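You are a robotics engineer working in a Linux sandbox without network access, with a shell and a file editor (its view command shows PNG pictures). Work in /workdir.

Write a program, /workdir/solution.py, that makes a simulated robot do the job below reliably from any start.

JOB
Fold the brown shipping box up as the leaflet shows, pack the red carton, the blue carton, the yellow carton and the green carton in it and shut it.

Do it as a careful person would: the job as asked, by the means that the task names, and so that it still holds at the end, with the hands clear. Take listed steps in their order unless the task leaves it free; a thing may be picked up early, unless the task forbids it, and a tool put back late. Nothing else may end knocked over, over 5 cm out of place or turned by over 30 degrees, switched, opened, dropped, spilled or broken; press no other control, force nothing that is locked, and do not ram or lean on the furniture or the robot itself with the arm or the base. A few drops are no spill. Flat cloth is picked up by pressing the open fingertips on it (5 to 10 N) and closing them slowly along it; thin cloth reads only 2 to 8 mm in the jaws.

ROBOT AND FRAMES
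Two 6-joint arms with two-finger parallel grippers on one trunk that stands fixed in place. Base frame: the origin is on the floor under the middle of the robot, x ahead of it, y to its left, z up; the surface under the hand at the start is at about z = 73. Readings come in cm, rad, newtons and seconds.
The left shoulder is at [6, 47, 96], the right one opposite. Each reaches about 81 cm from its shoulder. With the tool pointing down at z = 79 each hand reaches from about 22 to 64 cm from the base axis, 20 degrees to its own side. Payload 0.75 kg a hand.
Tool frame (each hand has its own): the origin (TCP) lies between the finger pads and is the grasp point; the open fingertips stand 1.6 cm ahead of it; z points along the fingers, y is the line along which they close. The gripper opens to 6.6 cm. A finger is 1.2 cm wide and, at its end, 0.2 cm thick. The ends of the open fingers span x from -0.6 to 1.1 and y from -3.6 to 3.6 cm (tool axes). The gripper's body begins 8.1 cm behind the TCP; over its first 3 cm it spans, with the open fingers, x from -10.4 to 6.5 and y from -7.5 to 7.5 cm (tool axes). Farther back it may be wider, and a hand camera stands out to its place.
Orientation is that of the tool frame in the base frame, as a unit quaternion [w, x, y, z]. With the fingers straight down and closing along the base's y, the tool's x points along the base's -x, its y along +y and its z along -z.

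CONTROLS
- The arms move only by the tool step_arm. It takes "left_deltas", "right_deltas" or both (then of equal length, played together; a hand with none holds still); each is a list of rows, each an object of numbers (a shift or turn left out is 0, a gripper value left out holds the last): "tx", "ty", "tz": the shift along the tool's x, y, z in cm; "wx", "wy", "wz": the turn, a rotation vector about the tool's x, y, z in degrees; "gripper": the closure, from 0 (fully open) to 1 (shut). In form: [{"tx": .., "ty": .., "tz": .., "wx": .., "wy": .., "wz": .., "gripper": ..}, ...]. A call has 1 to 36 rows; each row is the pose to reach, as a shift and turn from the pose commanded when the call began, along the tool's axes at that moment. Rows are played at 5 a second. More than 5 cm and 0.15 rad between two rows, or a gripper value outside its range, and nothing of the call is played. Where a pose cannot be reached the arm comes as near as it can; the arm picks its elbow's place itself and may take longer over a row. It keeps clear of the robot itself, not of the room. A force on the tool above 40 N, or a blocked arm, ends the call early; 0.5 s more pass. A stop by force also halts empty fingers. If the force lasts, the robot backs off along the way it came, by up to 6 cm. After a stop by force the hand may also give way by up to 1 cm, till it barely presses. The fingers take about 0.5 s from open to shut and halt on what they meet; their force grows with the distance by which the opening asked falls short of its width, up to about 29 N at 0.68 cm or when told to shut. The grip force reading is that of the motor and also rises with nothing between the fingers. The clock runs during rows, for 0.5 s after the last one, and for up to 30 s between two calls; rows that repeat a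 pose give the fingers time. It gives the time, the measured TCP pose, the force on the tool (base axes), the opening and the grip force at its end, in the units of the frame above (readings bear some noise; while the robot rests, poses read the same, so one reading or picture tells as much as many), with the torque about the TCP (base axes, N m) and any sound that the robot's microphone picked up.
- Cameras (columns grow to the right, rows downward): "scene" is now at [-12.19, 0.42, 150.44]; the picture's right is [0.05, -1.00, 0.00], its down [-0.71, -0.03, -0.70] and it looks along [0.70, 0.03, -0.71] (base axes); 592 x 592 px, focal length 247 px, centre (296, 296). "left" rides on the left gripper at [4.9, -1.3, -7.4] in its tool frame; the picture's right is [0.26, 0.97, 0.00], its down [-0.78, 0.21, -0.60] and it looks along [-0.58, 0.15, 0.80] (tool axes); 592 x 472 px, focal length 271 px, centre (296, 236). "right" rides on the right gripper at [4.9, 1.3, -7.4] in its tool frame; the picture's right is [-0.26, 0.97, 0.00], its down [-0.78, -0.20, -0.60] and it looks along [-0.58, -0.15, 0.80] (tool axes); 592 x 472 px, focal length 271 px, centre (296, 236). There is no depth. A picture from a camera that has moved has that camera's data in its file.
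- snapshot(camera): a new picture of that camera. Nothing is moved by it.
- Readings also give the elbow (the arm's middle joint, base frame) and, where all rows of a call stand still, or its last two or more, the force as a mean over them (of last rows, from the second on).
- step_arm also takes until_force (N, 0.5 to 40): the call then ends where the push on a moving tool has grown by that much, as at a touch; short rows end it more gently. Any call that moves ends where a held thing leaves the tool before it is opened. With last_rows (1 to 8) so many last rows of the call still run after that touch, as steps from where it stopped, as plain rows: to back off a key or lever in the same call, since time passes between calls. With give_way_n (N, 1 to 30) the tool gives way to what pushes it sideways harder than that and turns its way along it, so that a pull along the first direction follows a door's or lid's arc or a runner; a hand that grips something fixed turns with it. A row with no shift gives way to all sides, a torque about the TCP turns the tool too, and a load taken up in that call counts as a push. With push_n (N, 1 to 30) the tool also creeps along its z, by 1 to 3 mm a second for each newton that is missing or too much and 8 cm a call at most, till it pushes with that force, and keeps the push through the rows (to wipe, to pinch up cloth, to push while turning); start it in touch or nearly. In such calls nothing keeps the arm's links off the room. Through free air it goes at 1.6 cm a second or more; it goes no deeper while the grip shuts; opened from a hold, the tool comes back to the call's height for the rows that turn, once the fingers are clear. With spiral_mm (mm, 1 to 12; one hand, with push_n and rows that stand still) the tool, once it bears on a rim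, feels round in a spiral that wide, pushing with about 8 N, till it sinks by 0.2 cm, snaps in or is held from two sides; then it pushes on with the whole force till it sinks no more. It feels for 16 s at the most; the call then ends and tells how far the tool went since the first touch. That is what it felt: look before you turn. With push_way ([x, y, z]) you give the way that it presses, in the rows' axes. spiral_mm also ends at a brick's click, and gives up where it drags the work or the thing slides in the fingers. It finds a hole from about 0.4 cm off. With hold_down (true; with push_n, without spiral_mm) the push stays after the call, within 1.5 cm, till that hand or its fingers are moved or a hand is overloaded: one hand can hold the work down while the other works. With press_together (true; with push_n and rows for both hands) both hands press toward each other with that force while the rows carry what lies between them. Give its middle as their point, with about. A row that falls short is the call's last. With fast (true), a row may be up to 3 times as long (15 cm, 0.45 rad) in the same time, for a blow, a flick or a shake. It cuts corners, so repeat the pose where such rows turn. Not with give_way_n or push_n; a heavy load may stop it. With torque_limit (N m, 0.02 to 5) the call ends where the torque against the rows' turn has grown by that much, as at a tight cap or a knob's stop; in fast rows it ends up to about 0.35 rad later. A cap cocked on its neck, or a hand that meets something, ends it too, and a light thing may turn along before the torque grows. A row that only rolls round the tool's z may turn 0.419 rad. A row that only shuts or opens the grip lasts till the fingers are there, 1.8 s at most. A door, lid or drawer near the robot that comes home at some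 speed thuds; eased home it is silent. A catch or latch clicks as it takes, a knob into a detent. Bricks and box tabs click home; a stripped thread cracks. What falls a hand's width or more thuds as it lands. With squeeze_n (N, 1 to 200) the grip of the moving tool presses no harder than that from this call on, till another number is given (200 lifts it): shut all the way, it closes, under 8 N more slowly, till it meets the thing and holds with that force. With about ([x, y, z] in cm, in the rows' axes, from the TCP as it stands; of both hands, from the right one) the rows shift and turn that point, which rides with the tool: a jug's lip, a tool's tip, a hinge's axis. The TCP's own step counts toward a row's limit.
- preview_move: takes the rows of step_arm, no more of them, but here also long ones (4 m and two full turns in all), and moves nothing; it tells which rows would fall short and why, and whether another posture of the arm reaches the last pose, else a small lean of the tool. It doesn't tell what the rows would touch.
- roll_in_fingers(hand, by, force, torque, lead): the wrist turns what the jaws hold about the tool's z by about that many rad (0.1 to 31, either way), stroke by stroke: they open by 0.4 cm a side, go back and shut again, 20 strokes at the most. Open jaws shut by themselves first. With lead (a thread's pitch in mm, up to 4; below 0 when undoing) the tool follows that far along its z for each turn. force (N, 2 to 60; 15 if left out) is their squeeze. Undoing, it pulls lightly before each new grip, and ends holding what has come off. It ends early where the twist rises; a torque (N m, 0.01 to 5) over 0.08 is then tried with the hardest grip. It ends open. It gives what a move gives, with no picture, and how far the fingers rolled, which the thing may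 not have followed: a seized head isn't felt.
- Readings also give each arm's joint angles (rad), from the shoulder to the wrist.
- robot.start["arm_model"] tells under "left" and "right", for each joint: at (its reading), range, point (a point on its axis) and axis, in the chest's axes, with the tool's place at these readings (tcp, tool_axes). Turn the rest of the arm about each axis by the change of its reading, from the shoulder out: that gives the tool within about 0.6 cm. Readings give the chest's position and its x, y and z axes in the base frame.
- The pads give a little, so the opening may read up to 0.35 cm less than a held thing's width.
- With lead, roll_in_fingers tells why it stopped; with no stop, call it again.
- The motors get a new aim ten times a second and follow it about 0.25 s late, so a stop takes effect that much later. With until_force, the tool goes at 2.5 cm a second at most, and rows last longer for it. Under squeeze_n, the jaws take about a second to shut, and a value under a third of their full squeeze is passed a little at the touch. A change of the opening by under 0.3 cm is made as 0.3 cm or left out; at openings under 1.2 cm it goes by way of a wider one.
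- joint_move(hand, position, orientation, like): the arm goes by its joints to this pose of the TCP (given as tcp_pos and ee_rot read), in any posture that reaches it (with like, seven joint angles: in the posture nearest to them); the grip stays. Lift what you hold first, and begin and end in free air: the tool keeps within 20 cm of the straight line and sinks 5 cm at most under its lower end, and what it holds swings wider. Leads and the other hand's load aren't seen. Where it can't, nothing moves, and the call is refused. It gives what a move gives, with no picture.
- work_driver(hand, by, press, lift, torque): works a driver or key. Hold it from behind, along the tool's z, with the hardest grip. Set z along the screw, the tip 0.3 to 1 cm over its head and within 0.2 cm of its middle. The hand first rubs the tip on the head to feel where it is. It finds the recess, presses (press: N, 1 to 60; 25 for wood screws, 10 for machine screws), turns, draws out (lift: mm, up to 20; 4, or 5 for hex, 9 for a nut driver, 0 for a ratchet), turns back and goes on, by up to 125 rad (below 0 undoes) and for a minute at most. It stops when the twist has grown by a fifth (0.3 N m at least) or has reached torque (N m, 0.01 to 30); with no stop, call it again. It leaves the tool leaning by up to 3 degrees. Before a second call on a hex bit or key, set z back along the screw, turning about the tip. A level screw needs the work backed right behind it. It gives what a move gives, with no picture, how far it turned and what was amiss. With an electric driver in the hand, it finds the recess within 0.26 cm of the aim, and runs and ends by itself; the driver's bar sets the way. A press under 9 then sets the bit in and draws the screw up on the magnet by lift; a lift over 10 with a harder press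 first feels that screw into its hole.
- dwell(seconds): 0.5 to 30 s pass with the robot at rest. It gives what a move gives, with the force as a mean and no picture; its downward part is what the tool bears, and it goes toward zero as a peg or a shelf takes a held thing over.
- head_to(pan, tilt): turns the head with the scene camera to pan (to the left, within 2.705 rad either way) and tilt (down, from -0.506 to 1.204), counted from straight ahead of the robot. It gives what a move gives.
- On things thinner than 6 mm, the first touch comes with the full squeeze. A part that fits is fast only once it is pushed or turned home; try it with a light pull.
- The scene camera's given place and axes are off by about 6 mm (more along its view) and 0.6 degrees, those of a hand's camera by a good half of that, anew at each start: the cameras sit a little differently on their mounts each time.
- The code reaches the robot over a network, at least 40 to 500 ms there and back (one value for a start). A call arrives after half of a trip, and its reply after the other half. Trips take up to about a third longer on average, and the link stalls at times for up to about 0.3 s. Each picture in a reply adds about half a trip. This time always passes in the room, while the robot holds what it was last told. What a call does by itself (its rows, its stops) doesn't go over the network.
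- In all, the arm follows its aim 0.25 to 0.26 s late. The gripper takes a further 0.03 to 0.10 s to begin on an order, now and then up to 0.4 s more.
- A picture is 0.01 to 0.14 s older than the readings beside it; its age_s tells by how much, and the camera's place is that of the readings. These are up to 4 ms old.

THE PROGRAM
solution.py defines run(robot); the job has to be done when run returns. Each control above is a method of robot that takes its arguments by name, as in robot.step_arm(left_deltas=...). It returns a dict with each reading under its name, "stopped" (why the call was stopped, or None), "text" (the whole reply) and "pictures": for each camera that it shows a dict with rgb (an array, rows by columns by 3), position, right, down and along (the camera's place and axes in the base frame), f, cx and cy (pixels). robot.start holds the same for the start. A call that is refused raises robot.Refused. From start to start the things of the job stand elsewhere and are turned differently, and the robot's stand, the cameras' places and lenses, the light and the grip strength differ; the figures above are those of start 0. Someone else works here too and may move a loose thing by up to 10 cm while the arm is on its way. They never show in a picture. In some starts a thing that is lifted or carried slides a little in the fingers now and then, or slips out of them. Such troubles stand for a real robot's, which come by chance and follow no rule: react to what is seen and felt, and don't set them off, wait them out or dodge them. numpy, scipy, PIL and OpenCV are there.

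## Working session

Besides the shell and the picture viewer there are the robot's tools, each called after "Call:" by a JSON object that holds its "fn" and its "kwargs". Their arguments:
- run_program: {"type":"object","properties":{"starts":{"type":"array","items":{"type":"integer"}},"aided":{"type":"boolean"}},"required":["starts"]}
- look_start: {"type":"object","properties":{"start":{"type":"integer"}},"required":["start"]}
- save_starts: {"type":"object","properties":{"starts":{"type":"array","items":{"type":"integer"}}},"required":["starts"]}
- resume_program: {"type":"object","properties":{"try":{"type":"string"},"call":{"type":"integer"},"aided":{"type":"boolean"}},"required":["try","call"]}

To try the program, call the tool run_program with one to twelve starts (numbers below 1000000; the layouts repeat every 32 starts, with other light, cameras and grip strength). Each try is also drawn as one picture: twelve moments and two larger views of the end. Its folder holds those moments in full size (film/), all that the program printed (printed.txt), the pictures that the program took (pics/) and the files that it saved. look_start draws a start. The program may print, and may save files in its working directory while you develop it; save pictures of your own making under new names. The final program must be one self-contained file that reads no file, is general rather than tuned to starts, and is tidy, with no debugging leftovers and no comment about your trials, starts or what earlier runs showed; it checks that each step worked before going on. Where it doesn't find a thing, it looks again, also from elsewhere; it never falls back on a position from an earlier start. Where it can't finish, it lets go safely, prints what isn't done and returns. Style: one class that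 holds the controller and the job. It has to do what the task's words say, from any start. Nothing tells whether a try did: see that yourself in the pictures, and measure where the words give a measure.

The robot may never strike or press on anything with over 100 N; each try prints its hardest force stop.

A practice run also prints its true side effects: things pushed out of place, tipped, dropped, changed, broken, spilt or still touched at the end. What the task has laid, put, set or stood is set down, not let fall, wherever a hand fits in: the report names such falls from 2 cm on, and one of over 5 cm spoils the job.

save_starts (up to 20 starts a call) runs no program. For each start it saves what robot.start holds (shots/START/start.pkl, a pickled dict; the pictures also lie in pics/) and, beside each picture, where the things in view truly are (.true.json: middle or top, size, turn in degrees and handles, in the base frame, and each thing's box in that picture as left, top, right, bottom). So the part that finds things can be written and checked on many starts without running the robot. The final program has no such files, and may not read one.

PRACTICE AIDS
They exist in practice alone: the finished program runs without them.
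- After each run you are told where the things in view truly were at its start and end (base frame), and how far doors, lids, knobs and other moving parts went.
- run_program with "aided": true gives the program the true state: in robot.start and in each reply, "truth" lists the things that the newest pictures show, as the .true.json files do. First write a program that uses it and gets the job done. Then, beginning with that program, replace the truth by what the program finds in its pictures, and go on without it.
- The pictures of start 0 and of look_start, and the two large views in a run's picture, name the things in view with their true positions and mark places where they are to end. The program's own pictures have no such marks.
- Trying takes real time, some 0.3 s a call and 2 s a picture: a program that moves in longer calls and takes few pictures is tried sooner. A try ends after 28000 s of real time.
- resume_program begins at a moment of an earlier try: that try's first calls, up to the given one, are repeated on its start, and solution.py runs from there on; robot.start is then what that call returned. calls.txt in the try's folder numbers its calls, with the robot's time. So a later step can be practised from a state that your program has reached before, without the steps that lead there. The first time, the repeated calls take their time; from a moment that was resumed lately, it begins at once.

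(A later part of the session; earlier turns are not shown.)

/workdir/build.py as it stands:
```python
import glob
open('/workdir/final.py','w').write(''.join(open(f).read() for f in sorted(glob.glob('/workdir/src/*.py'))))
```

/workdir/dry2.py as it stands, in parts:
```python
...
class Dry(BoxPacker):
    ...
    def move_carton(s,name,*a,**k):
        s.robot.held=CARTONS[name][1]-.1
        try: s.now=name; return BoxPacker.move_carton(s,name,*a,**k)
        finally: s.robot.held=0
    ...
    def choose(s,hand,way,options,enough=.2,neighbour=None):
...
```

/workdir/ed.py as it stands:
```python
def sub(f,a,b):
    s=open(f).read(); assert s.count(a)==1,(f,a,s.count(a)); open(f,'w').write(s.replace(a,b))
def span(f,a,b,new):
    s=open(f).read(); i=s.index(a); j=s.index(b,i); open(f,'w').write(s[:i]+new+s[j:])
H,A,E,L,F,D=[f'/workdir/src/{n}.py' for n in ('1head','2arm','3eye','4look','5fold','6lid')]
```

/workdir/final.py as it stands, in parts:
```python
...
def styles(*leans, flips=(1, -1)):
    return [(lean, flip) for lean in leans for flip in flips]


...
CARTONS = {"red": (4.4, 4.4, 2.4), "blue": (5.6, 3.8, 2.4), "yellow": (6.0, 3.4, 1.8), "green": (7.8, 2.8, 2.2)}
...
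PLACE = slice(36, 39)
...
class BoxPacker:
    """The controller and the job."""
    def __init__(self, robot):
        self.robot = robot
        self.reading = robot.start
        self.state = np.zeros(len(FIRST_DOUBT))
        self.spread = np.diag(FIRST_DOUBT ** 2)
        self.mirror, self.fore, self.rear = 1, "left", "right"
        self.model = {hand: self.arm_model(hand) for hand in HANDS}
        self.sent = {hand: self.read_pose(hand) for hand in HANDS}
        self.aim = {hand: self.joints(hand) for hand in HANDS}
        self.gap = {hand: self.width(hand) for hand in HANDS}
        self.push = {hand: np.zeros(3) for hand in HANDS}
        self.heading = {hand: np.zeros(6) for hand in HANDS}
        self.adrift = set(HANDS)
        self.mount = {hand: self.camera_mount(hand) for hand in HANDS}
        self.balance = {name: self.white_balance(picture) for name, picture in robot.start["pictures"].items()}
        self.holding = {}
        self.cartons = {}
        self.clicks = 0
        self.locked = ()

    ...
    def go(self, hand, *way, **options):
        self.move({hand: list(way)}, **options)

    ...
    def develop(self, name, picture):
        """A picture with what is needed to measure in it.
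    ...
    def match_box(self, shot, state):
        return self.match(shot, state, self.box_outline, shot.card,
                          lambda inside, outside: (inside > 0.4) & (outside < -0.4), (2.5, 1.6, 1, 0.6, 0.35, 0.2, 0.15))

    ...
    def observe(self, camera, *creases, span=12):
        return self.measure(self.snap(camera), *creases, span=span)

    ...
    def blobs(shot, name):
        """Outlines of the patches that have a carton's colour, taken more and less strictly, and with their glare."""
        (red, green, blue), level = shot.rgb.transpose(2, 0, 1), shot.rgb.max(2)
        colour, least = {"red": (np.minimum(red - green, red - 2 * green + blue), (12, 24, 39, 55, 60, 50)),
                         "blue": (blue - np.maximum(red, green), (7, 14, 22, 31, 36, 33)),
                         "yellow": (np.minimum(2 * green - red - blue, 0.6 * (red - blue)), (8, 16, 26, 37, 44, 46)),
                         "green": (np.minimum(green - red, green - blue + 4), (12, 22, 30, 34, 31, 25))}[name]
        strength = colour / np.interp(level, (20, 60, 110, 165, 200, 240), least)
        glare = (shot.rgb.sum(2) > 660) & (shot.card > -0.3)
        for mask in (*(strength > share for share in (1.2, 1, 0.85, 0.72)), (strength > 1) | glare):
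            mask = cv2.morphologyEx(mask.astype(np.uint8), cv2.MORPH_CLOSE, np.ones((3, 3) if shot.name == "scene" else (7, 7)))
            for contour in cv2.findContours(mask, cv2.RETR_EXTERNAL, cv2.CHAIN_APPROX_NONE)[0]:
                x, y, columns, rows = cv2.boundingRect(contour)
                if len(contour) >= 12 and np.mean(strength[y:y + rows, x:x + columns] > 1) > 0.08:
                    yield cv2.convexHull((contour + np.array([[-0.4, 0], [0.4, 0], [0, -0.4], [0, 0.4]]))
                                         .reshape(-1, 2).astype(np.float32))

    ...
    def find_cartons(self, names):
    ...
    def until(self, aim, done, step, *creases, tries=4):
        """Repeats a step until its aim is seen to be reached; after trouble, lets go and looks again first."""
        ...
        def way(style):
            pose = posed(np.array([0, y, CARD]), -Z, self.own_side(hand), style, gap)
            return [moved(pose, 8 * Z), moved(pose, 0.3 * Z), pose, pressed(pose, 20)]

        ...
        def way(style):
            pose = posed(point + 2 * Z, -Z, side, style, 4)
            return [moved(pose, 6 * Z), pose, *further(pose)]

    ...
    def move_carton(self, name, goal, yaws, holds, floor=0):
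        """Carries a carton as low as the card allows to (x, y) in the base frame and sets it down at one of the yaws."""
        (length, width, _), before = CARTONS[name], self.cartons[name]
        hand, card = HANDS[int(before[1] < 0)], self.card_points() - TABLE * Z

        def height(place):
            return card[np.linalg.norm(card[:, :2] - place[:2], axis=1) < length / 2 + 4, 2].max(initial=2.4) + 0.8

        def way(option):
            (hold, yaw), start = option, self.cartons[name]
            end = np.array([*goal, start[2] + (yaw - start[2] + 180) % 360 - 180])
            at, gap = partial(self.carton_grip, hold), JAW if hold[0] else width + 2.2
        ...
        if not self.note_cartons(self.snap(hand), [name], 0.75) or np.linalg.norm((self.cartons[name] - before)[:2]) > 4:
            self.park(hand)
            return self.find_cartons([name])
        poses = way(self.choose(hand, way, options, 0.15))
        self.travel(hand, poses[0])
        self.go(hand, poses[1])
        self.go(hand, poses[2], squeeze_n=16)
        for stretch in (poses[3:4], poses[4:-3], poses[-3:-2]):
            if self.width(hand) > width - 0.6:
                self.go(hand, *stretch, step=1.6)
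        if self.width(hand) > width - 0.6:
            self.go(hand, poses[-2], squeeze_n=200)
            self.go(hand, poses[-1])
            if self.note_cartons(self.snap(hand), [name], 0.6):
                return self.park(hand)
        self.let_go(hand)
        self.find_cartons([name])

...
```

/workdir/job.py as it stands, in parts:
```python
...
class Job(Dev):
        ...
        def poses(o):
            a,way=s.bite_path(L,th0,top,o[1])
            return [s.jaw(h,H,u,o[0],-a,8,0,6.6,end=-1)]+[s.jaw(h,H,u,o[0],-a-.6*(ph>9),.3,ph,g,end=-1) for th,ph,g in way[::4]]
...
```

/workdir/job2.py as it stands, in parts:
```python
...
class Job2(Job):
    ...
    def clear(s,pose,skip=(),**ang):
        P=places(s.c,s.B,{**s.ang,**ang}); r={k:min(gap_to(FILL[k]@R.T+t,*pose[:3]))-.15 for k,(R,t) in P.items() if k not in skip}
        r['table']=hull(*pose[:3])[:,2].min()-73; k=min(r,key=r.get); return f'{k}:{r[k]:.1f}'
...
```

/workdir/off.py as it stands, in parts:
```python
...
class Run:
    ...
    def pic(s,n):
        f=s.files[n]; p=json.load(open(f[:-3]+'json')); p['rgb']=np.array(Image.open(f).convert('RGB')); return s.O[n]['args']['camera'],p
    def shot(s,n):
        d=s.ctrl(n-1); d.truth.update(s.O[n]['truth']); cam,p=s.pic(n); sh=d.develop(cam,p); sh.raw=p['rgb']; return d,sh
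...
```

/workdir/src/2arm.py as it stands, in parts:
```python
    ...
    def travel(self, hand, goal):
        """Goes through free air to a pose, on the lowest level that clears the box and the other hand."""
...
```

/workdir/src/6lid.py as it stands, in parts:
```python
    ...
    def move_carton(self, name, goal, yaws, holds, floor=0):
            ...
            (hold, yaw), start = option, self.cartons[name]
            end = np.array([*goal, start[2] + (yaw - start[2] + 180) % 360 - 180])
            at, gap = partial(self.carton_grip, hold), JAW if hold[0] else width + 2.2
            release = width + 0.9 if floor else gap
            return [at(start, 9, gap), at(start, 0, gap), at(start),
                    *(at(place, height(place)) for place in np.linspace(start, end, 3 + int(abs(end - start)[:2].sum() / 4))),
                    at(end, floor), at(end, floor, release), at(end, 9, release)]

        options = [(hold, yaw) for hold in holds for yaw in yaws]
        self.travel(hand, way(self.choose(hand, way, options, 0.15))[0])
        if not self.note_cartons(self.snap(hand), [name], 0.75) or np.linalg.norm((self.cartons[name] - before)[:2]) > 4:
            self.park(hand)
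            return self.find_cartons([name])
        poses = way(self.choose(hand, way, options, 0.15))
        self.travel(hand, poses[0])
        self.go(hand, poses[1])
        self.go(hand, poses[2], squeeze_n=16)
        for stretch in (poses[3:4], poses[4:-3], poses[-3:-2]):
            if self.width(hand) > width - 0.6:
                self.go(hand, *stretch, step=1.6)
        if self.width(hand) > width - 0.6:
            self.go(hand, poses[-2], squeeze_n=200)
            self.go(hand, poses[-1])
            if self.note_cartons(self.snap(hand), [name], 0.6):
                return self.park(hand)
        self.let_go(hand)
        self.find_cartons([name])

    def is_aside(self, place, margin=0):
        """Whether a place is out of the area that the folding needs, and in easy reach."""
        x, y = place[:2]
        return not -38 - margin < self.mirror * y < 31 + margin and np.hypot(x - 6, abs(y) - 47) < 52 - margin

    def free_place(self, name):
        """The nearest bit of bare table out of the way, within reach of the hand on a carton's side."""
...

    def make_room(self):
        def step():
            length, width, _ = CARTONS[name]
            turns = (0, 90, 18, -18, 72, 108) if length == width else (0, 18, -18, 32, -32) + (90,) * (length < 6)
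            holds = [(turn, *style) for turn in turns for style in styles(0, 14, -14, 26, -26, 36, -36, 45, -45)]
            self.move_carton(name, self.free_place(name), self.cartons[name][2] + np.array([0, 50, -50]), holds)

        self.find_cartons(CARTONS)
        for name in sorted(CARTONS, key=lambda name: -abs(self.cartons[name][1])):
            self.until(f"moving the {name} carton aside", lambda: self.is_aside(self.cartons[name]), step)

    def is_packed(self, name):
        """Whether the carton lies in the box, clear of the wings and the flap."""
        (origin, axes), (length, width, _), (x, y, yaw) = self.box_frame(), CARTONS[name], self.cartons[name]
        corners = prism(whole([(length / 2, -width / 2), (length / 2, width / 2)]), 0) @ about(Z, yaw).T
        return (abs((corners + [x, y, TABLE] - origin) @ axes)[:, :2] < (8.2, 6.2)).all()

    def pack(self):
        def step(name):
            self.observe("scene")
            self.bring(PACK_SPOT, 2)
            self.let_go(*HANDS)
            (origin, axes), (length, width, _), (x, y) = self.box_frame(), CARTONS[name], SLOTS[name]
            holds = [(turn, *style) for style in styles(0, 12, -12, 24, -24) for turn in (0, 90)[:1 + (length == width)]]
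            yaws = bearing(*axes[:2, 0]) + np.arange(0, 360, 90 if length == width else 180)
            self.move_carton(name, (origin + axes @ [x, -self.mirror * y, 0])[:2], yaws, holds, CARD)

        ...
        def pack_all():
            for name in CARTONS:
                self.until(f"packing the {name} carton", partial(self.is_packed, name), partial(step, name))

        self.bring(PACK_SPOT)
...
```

```bash
cd /workdir && cat > e1.py <<'E'
from ed import *
sub(H,'''        self.cartons = {}
''','''        self.cartons = {}
        self.failed_holds = []
''')
sub(D,'''        options = [(hold, yaw) for hold in holds for yaw in yaws]
        self.travel(hand, way(self.choose(hand, way, options, 0.15))[0])
''','''        options = [(hold, yaw) for hold in sorted(holds, key=self.failed_holds.count) for yaw in yaws]
        option = self.choose(hand, way, options, 0.15)
        self.failed_holds.append(option[0])
        self.travel(hand, way(option)[0])
''')
sub(D,'''            self.go(hand, poses[-1])
            if self.note_cartons''','''            self.go(hand, poses[-1])
            self.failed_holds.clear()
            if self.note_cartons''')
span(D,'    def make_room(self):','    def is_packed(','''    def set_aside(self, name):
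        length, width, _ = CARTONS[name]
        turns = (0, 90, 18, -18, 72, 108) if length == width else (0, 18, -18, 32, -32) + (90,) * (length < 6)
        holds = [(turn, *style) for turn in turns for style in styles(0, 14, -14, 26, -26, 36, -36, 45, -45)]
        self.move_carton(name, self.free_place(name), self.cartons[name][2] + np.array([0, 50, -50]), holds)

    def make_room(self):
        self.find_cartons(CARTONS)
        for name in sorted(CARTONS, key=lambda name: -abs(self.cartons[name][1])):
            self.until(f"moving the {name} carton aside", lambda: self.is_aside(self.cartons[name]),
                       partial(self.set_aside, name), tries=5)

''')
sub(D,'''        def step(name):
            self.observe("scene")''','''        """Packs the cartons; one that cannot be packed from where it lies is first set down elsewhere."""
        def put_in(name):
            self.observe("scene")''')
sub(D,'''                self.until(f"packing the {name} carton", partial(self.is_packed, name), partial(step, name))
''','''                steps = cycle((put_in, put_in, put_in, self.set_aside))
                self.until(f"packing the {name} carton", partial(self.is_packed, name), lambda: next(steps)(name), tries=7)
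''')
E
python3 e1.py; python3 build.py; time python3 dry2.py -1 1 28 15 25 11 5 2 2>&1 | sed 's/np.float64//g' | cut -c1-150
```

```text
     green [ 53.6 -36.3  92. ] -> [ 52. -42.  92.] (0, 0, 1) 0.42 0
     yellow [  32.   -32.4 -172. ] -> [  32.  -42. -172.] (0, 0, 1) 0.37 0
     red [  23.3   41.7 -160. ] -> [ 40.9   3.1 270. ] (0, -12, 1) 0.2 33
     blue [ 35.   41.2 138. ] -> [ 34.5   3.3 180. ] (0, 0, 1) 0.34 0
     yellow [  32.  -42. -172.] -> [ 41.8  -2.4 360. ] (0, -12, 1) 0.25 9
     green [ 52. -42.  92.] -> [ 34.   -2.5 180. ] (0, 0, 1) 0.3 0
1 calls 94 rows 528 5s [ 0.04  0.9  -0.85  4.49 -1.13 -0.77  0.98 -0.18  0.12 -4.72  1.52  0.38]
     yellow [  24.3  -29.4 -106. ] -> [  32.  -42. -106.] (0, -26, 1) 0.24 24
     red [ 58.8  28.  -98. ] -> [ 52.  34. -98.] (0, 0, 1) 0.2 0
     green [ 53.9 -21.9 -16. ] -> [ 52. -42. -16.] (0, 0, 1) 0.21 0
     red [ 52.  34. -98.] -> [ 40.9   3.1 180. ] (0, 0, 1) 0.19 0
     blue [39.1 38.1 64. ] -> [ 34.5   3.3 180. ] (0, 0, 1) 0.33 0
     yellow [  32.  -42. -106.] -> [ 41.8  -2.4 360. ] (0, 0, 1) 0.16 1
     green [ 52. -42. -16.] -> [ 34.   -2.5 180. ] (0, 0, 1) 0.21 0
28 calls 108 rows 562 5s [ 1.06  0.77  0.64 -4.68 -2.7  -1.71  1.13  0.9   0.08  2.85 -1.02  3.18]
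     red [ 29.4  30.  159. ] -> [ 32.  34. 159.] (0, 0, 1) 0.42 0
     yellow [ 26.2 -23.  -50. ] -> [ 38. -42. -50.] (0, 0, 1) 0.32 0
     blue [33.9 21.7 91. ] -> [44. 34. 91.] (0, 0, 1) 0.6 0
     red [ 32.  34. 159.] -> [ 40.9   3.1 180. ] (0, 0, 1) 0.18 0
     blue [44. 34. 91.] -> [ 34.5   3.3 180. ] (0, 0, 1) 0.33 0
     yellow [ 38. -42. -50.] -> [ 41.8  -2.4 180. ] (0, 12, 1) 0.23 4
     green [ 28.3 -50.2 -92. ] -> [ 34.   -2.5 180. ] (0, 0, 1) 0.28 0
15 calls 109 rows 547 5s [ 0.58  0.63 -0.37 -4.55  0.43 -3.54  0.66 -0.31 -0.1   4.76  1.69  3.44]
     blue [40.2 16.7 78. ] -> [40. 34. 78.] (0, 0, 1) 0.48 0
     red [ 27.6  36.7 128. ] -> [ 40.9   3.1 180. ] (0, 0, 1) 0.16 0
     blue [40. 34. 78.] -> [ 34.5   3.3 180. ] (0, 0, 1) 0.3 0
     yellow [ 27.1 -48.2 104. ] -> [ 41.8  -2.4 180. ] (0, 0, -1) 0.16 2
     green [ 52.6 -44.4  17. ] -> [ 34.   -2.5 180. ] (0, 0, 1) 0.19 0
25 calls 79 rows 430 4s [-1.02 -1.   -0.68 -1.32 -2.99 -3.07  1.47  0.57 -0.91 -2.74  1.6   4.17]
     yellow [ 35.9 -36.1 166. ] -> [ 36. -42. 166.] (0, 0, 1) 0.45 0
     green [ 29.  -20.2   8. ] -> [ 48. -42. -42.] (0, 0, 1) 0.46 2
     red [ 26.4  35.4 -37. ] -> [ 40.9   3.1 180. ] (0, 0, -1) 0.2 8
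     blue [ 34.1  38.  -97. ] -> [ 34.5   3.3 180. ] (0, 0, 1) 0.32 0
     yellow [ 36. -42. 166.] -> [ 41.8  -2.4 180. ] (0, 12, 1) 0.19 4
     green [ 48. -42. -42.] -> [ 34.   -2.5 180. ] (0, 0, 1) 0.29 0
11 calls 93 rows 507 6s [-1.11 -0.    0.24 -4.71 -2.11  4.28 -1.29 -0.74  1.08  1.22 -0.79  0.11]
     yellow [ 39.1 -36.4 158. ] -> [ 40. -42. 158.] (0, 0, 1) 0.53 0
     green [ 57.2 -17.5 138. ] -> [ 52. -42. 138.] (18, 14, -1) 0.16 63
     red [ 44.5  42.2 179. ] -> [ 40.9   3.1 180. ] (0, 0, 1) 0.18 0
     blue [ 28.8  42.1 -91. ] -> [ 34.5   3.3 180. ] (0, 0, 1) 0.29 0
     yellow [ 40. -42. 158.] -> [ 41.8  -2.4 180. ] (0, 12, 1) 0.22 4
     green [ 52. -42. 138.] -> [ 34.   -2.5 180. ] (0, 0, 1) 0.29 0
5 calls 93 rows 543 8s [ 0.92  0.62  0.04 -2.14 -2.68 -1.17 -0.27 -0.91 -1.08  4.99  0.91 -2.66]
     yellow [ 52.1 -37.3   4. ] -> [ 40. -42.   4.] (0, 0, -1) 0.44 3
     blue [62.9 21.7 85. ] -> [52. 34. 85.] (32, 26, 1) 0.16 180
     red [ 39.7  38.1 145. ] -> [ 40.9   3.1 180. ] (0, 0, 1) 0.17 0
     blue [52. 34. 85.] -> [ 34.5   3.3 180. ] (0, 0, 1) 0.31 0
     yellow [ 40. -42.   4.] -> [ 41.8  -2.4 180. ] (0, 12, -1) 0.23 6
     green [ 48.8 -50.7 116. ] -> [ 34.   -2.5 180. ] (0, 0, 1) 0.29 0
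2 calls 94 rows 495 14s [-0.72 -0.4   0.75 -4.08  0.6   2.29 -0.94 -0.89 -0.54  1.57  0.37 -3.5 ]
real	0m47.922s
user	0m48.025s
sys	0m0.071s
```

```bash
cd /workdir && for f in runs/08[13]_start*/log.txt; do awk -v f=${f:5:11} '/^ *> /{s=$2} /^ *@@/{a=$3" "$4" "$5" "$6} /left the tool/{printf "%s %s [%s] %s; ", f,$2,s,a}' $f; done; echo; cat > a12.py <<'E'
from off import *
from multiprocessing import Pool
import importlib,final_083
def one(run):
    cv2.setNumThreads(1); R=Run(run); out=[]
    for n in sorted(R.files)[16::4]:
        d,sh=R.shot(n); cam,p=R.pic(n); so=final_083.BoxPacker.develop(d,cam,p)
        a,b=(BoxPacker.match_box(d,s,d.state.copy()) for s in (so,sh))
        out.append((n,a.support,a.conflict,b.support,b.conflict,*abs(a.state[PLACE]-b.state[PLACE])))
    o=np.array(out); ok=o[:,1]>40
    return f'{run} n{len(o)} sup {o[:,1].mean():.0f}->{o[:,3].mean():.0f} con {o[:,2].mean():.1f}->{o[:,4].mean():.1f} dplace {np.percentile(o[ok,5:],95,axis=0)} worse {o[(o[:,4]-o[:,2]>10)|(o[:,1]-o[:,3]>40)][:,:5].astype(int).tolist()}'
if __name__=='__main__':
    for l in Pool(2).imap(one,['081_start16','083_start53','083_start36','083_start42','081_start7','083_start62']): print(l)
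E
time python3 a12.py
```

```text
081_start0/ 147 [approach] moving the box |; 081_start12 287 [approach] moving the box |; 081_start16 132 [pinch] moving the box |; 081_start16 524 [approach] bending the near wing; 081_start25 124 [pinch] moving the box |; 081_start7/ 221 [approach] raising the far wall; 083_start33 249 [approach] moving the box |; 083_start35 271 [approach] moving the box |; 083_start37 231 [approach] raising the far wall; 083_start38 165 [approach] moving the box |; 083_start40 248 [approach] raising the far wall; 083_start40 399 [approach] rolling the front wall; 083_start40 501 [approach] bending the near wing; 083_start41 134 [pinch] moving the box |; 083_start41 257 [approach] raising the far wall; 083_start42 237 [approach] raising the far wall; 083_start42 266 [approach] moving the box |; 083_start42 492 [approach] bending the near wing; 083_start53 291 [approach] moving the box |; 083_start62 267 [approach] moving the box |; 
081_start16 n41 sup 160->165 con 3.2->3.3 dplace [0.05 0.07 0.16] worse []
083_start53 n50 sup 140->140 con 0.6->0.6 dplace [0.   0.   0.01] worse []
083_start36 n35 sup 161->161 con 2.9->2.9 dplace [0.1  0.02 0.06] worse []
083_start42 n33 sup 147->147 con 1.1->1.1 dplace [0.   0.01 0.01] worse []
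081_start7 n31 sup 164->164 con 0.2->0.2 dplace [0.   0.   0.01] worse []
083_start62 n34 sup 153->153 con 1.3->1.3 dplace [0.02 0.01 0.02] worse []
real	0m47.532s
user	1m29.885s
sys	0m1.244s
```

```bash
cd /workdir && cat > e1.py <<'E'
from ed import *
sub(D,'''        (length, width, _), before = CARTONS[name], self.cartons[name]
''','''        (length, width, thickness), before = CARTONS[name], self.cartons[name]
''')
sub(D,'''            if self.width(hand) > width - 0.6:
                self.go(hand, *stretch, step=1.6)
        if self.width(hand) > width - 0.6:
''','''            if self.width(hand) > thickness - 0.6:
                self.go(hand, *stretch, step=1.6)
        if self.width(hand) > thickness - 0.6:
''')
sub(L,'''        for mask in (*(strength > share for share in (1.2, 1, 0.85, 0.72)), (strength > 1) | glare):
            mask = cv2.morphologyEx(mask.astype(np.uint8), cv2.MORPH_CLOSE, np.ones((3, 3) if shot.name == "scene" else (7, 7)))
''','''        kernel = np.ones((3, 3) if shot.name == "scene" else (7, 7))
        for mask in (*(strength > share for share in (1.2, 1, 0.85, 0.72)), (strength > 1) | glare):
            mask = cv2.morphologyEx(mask.astype(np.uint8), cv2.MORPH_CLOSE, kernel)
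''')
E
python3 e1.py; python3 build.py; awk 'length>120{print FNR": "length}' final.py | tr '\n' ' '; python3 -m pyflakes final.py 2>&1 | head; python3 a22.py 2>&1 | tail -10; python3 dry2.py 0.08 3 7 2>&1 | sed 's/np.float64//g' | cut -c1-150
```

```text
753: 121 1208: 121 1220: 121 1286: 124 1447: 121 1477: 121 1510: 121 1523: 126 1530: 121 1562: 122 1598: 121 1612: 123 
python3.13: No module named pyflakes
scene red 96 miss 0 ov [0.84 0.89 0.92] err [0.41 0.95 1.16] yaw [1.54 6.65 9.49]
scene blue 100 miss 3 ov [0.86 0.89 0.92] err [0.63 1.09 1.19] yaw [ 1.71  7.68 10.48]
scene yellow 114 miss 1 ov [0.85 0.89 0.91] err [0.55 0.91 1.21] yaw [1.48 5.96 8.35]
scene green 95 miss 3 ov [0.8  0.85 0.89] err [0.58 1.02 1.08] yaw [ 1.91  6.52 10.34]
hand red 116 miss 2 ov [0.88 0.94 0.96] err [0.42 0.98 1.04] yaw [0.57 3.29 5.55]
hand blue 114 miss 2 ov [0.9  0.94 0.96] err [0.39 0.88 1.01] yaw [0.58 1.52 1.67]
hand yellow 191 miss 6 ov [0.83 0.89 0.92] err [0.4  0.86 1.84] yaw [0.76 2.87 7.49]
hand green 170 miss 3 ov [0.87 0.93 0.95] err [0.51 0.9  1.32] yaw [0.47 1.29 2.19]
false [('2#65', 'left', 'green', np.float64(0.82), [49.0, -48.0]), ('33#512', 'scene', 'green', np.float64(0.71), [51.0, -40.0])]
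28
The box is folded, packed and shut.
3 calls 570 rows 4343 23s [0. 0. 0. 0. 0. 0. 0. 0. 0. 0. 0. 0.]
The box is folded, packed and shut.
7 calls 538 rows 4306 29s [0. 0. 0. 0. 0. 0. 0. 0. 0. 0. 0. 0.]
```

```bash
cd /workdir; ls; cat build.py; python3 build.py; wc -l final.py; awk 'length>120{print FILENAME": "FNR": "length}' final.py
```

```text
__pycache__
a1.py
a10.py
a11.py
a12.py
a13.py
a14.py
a15.py
a16.py
a17.py
a18.py
a19.py
a2.py
a20.py
a21.py
a22.py
a23.py
a24.py
a25.py
a26.py
a27.py
a28.py
a3.py
a4.py
a5.py
a6.py
a7.py
a8.py
a9.py
build.py
cartons.pkl
colours.pkl
core.py
dev.py
dry.py
dry2.py
e1.py
ed.py
exp1.py
exp2.py
final.py
final_083.py
geo.py
job.py
job2.py
job_old.py
kin.py
lead.pkl
lg.sh
lib.py
model.py
mont.py
off.py
pics
pnp.pkl
px.pkl
runs
s1.py
s2.py
shots
sol.sh
solution.py
spots.pkl
src
src_bak9
start0
summ.py
t1.py
t10.py
t11.py
t12.py
t2.py
t3.py
t4.py
t5.py
t6.py
t7.py
t8.py
t9.py
v.png
v1.py
v10.py
v11.py
v2.py
v3.py
v4.py
v5.py
v6.py
v7.py
v8.py
v9.py
vis0.py
wrap.py
import glob
open('/workdir/final.py','w').write(''.join(open(f).read() for f in sorted(glob.glob('/workdir/src/*.py'))))
1766 final.py
final.py: 753: 121
final.py: 1208: 121
final.py: 1220: 121
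final.py: 1286: 124
final.py: 1447: 121
final.py: 1477: 121
final.py: 1510: 121
final.py: 1523: 126
final.py: 1530: 121
final.py: 1562: 122
final.py: 1598: 121
final.py: 1612: 123
```

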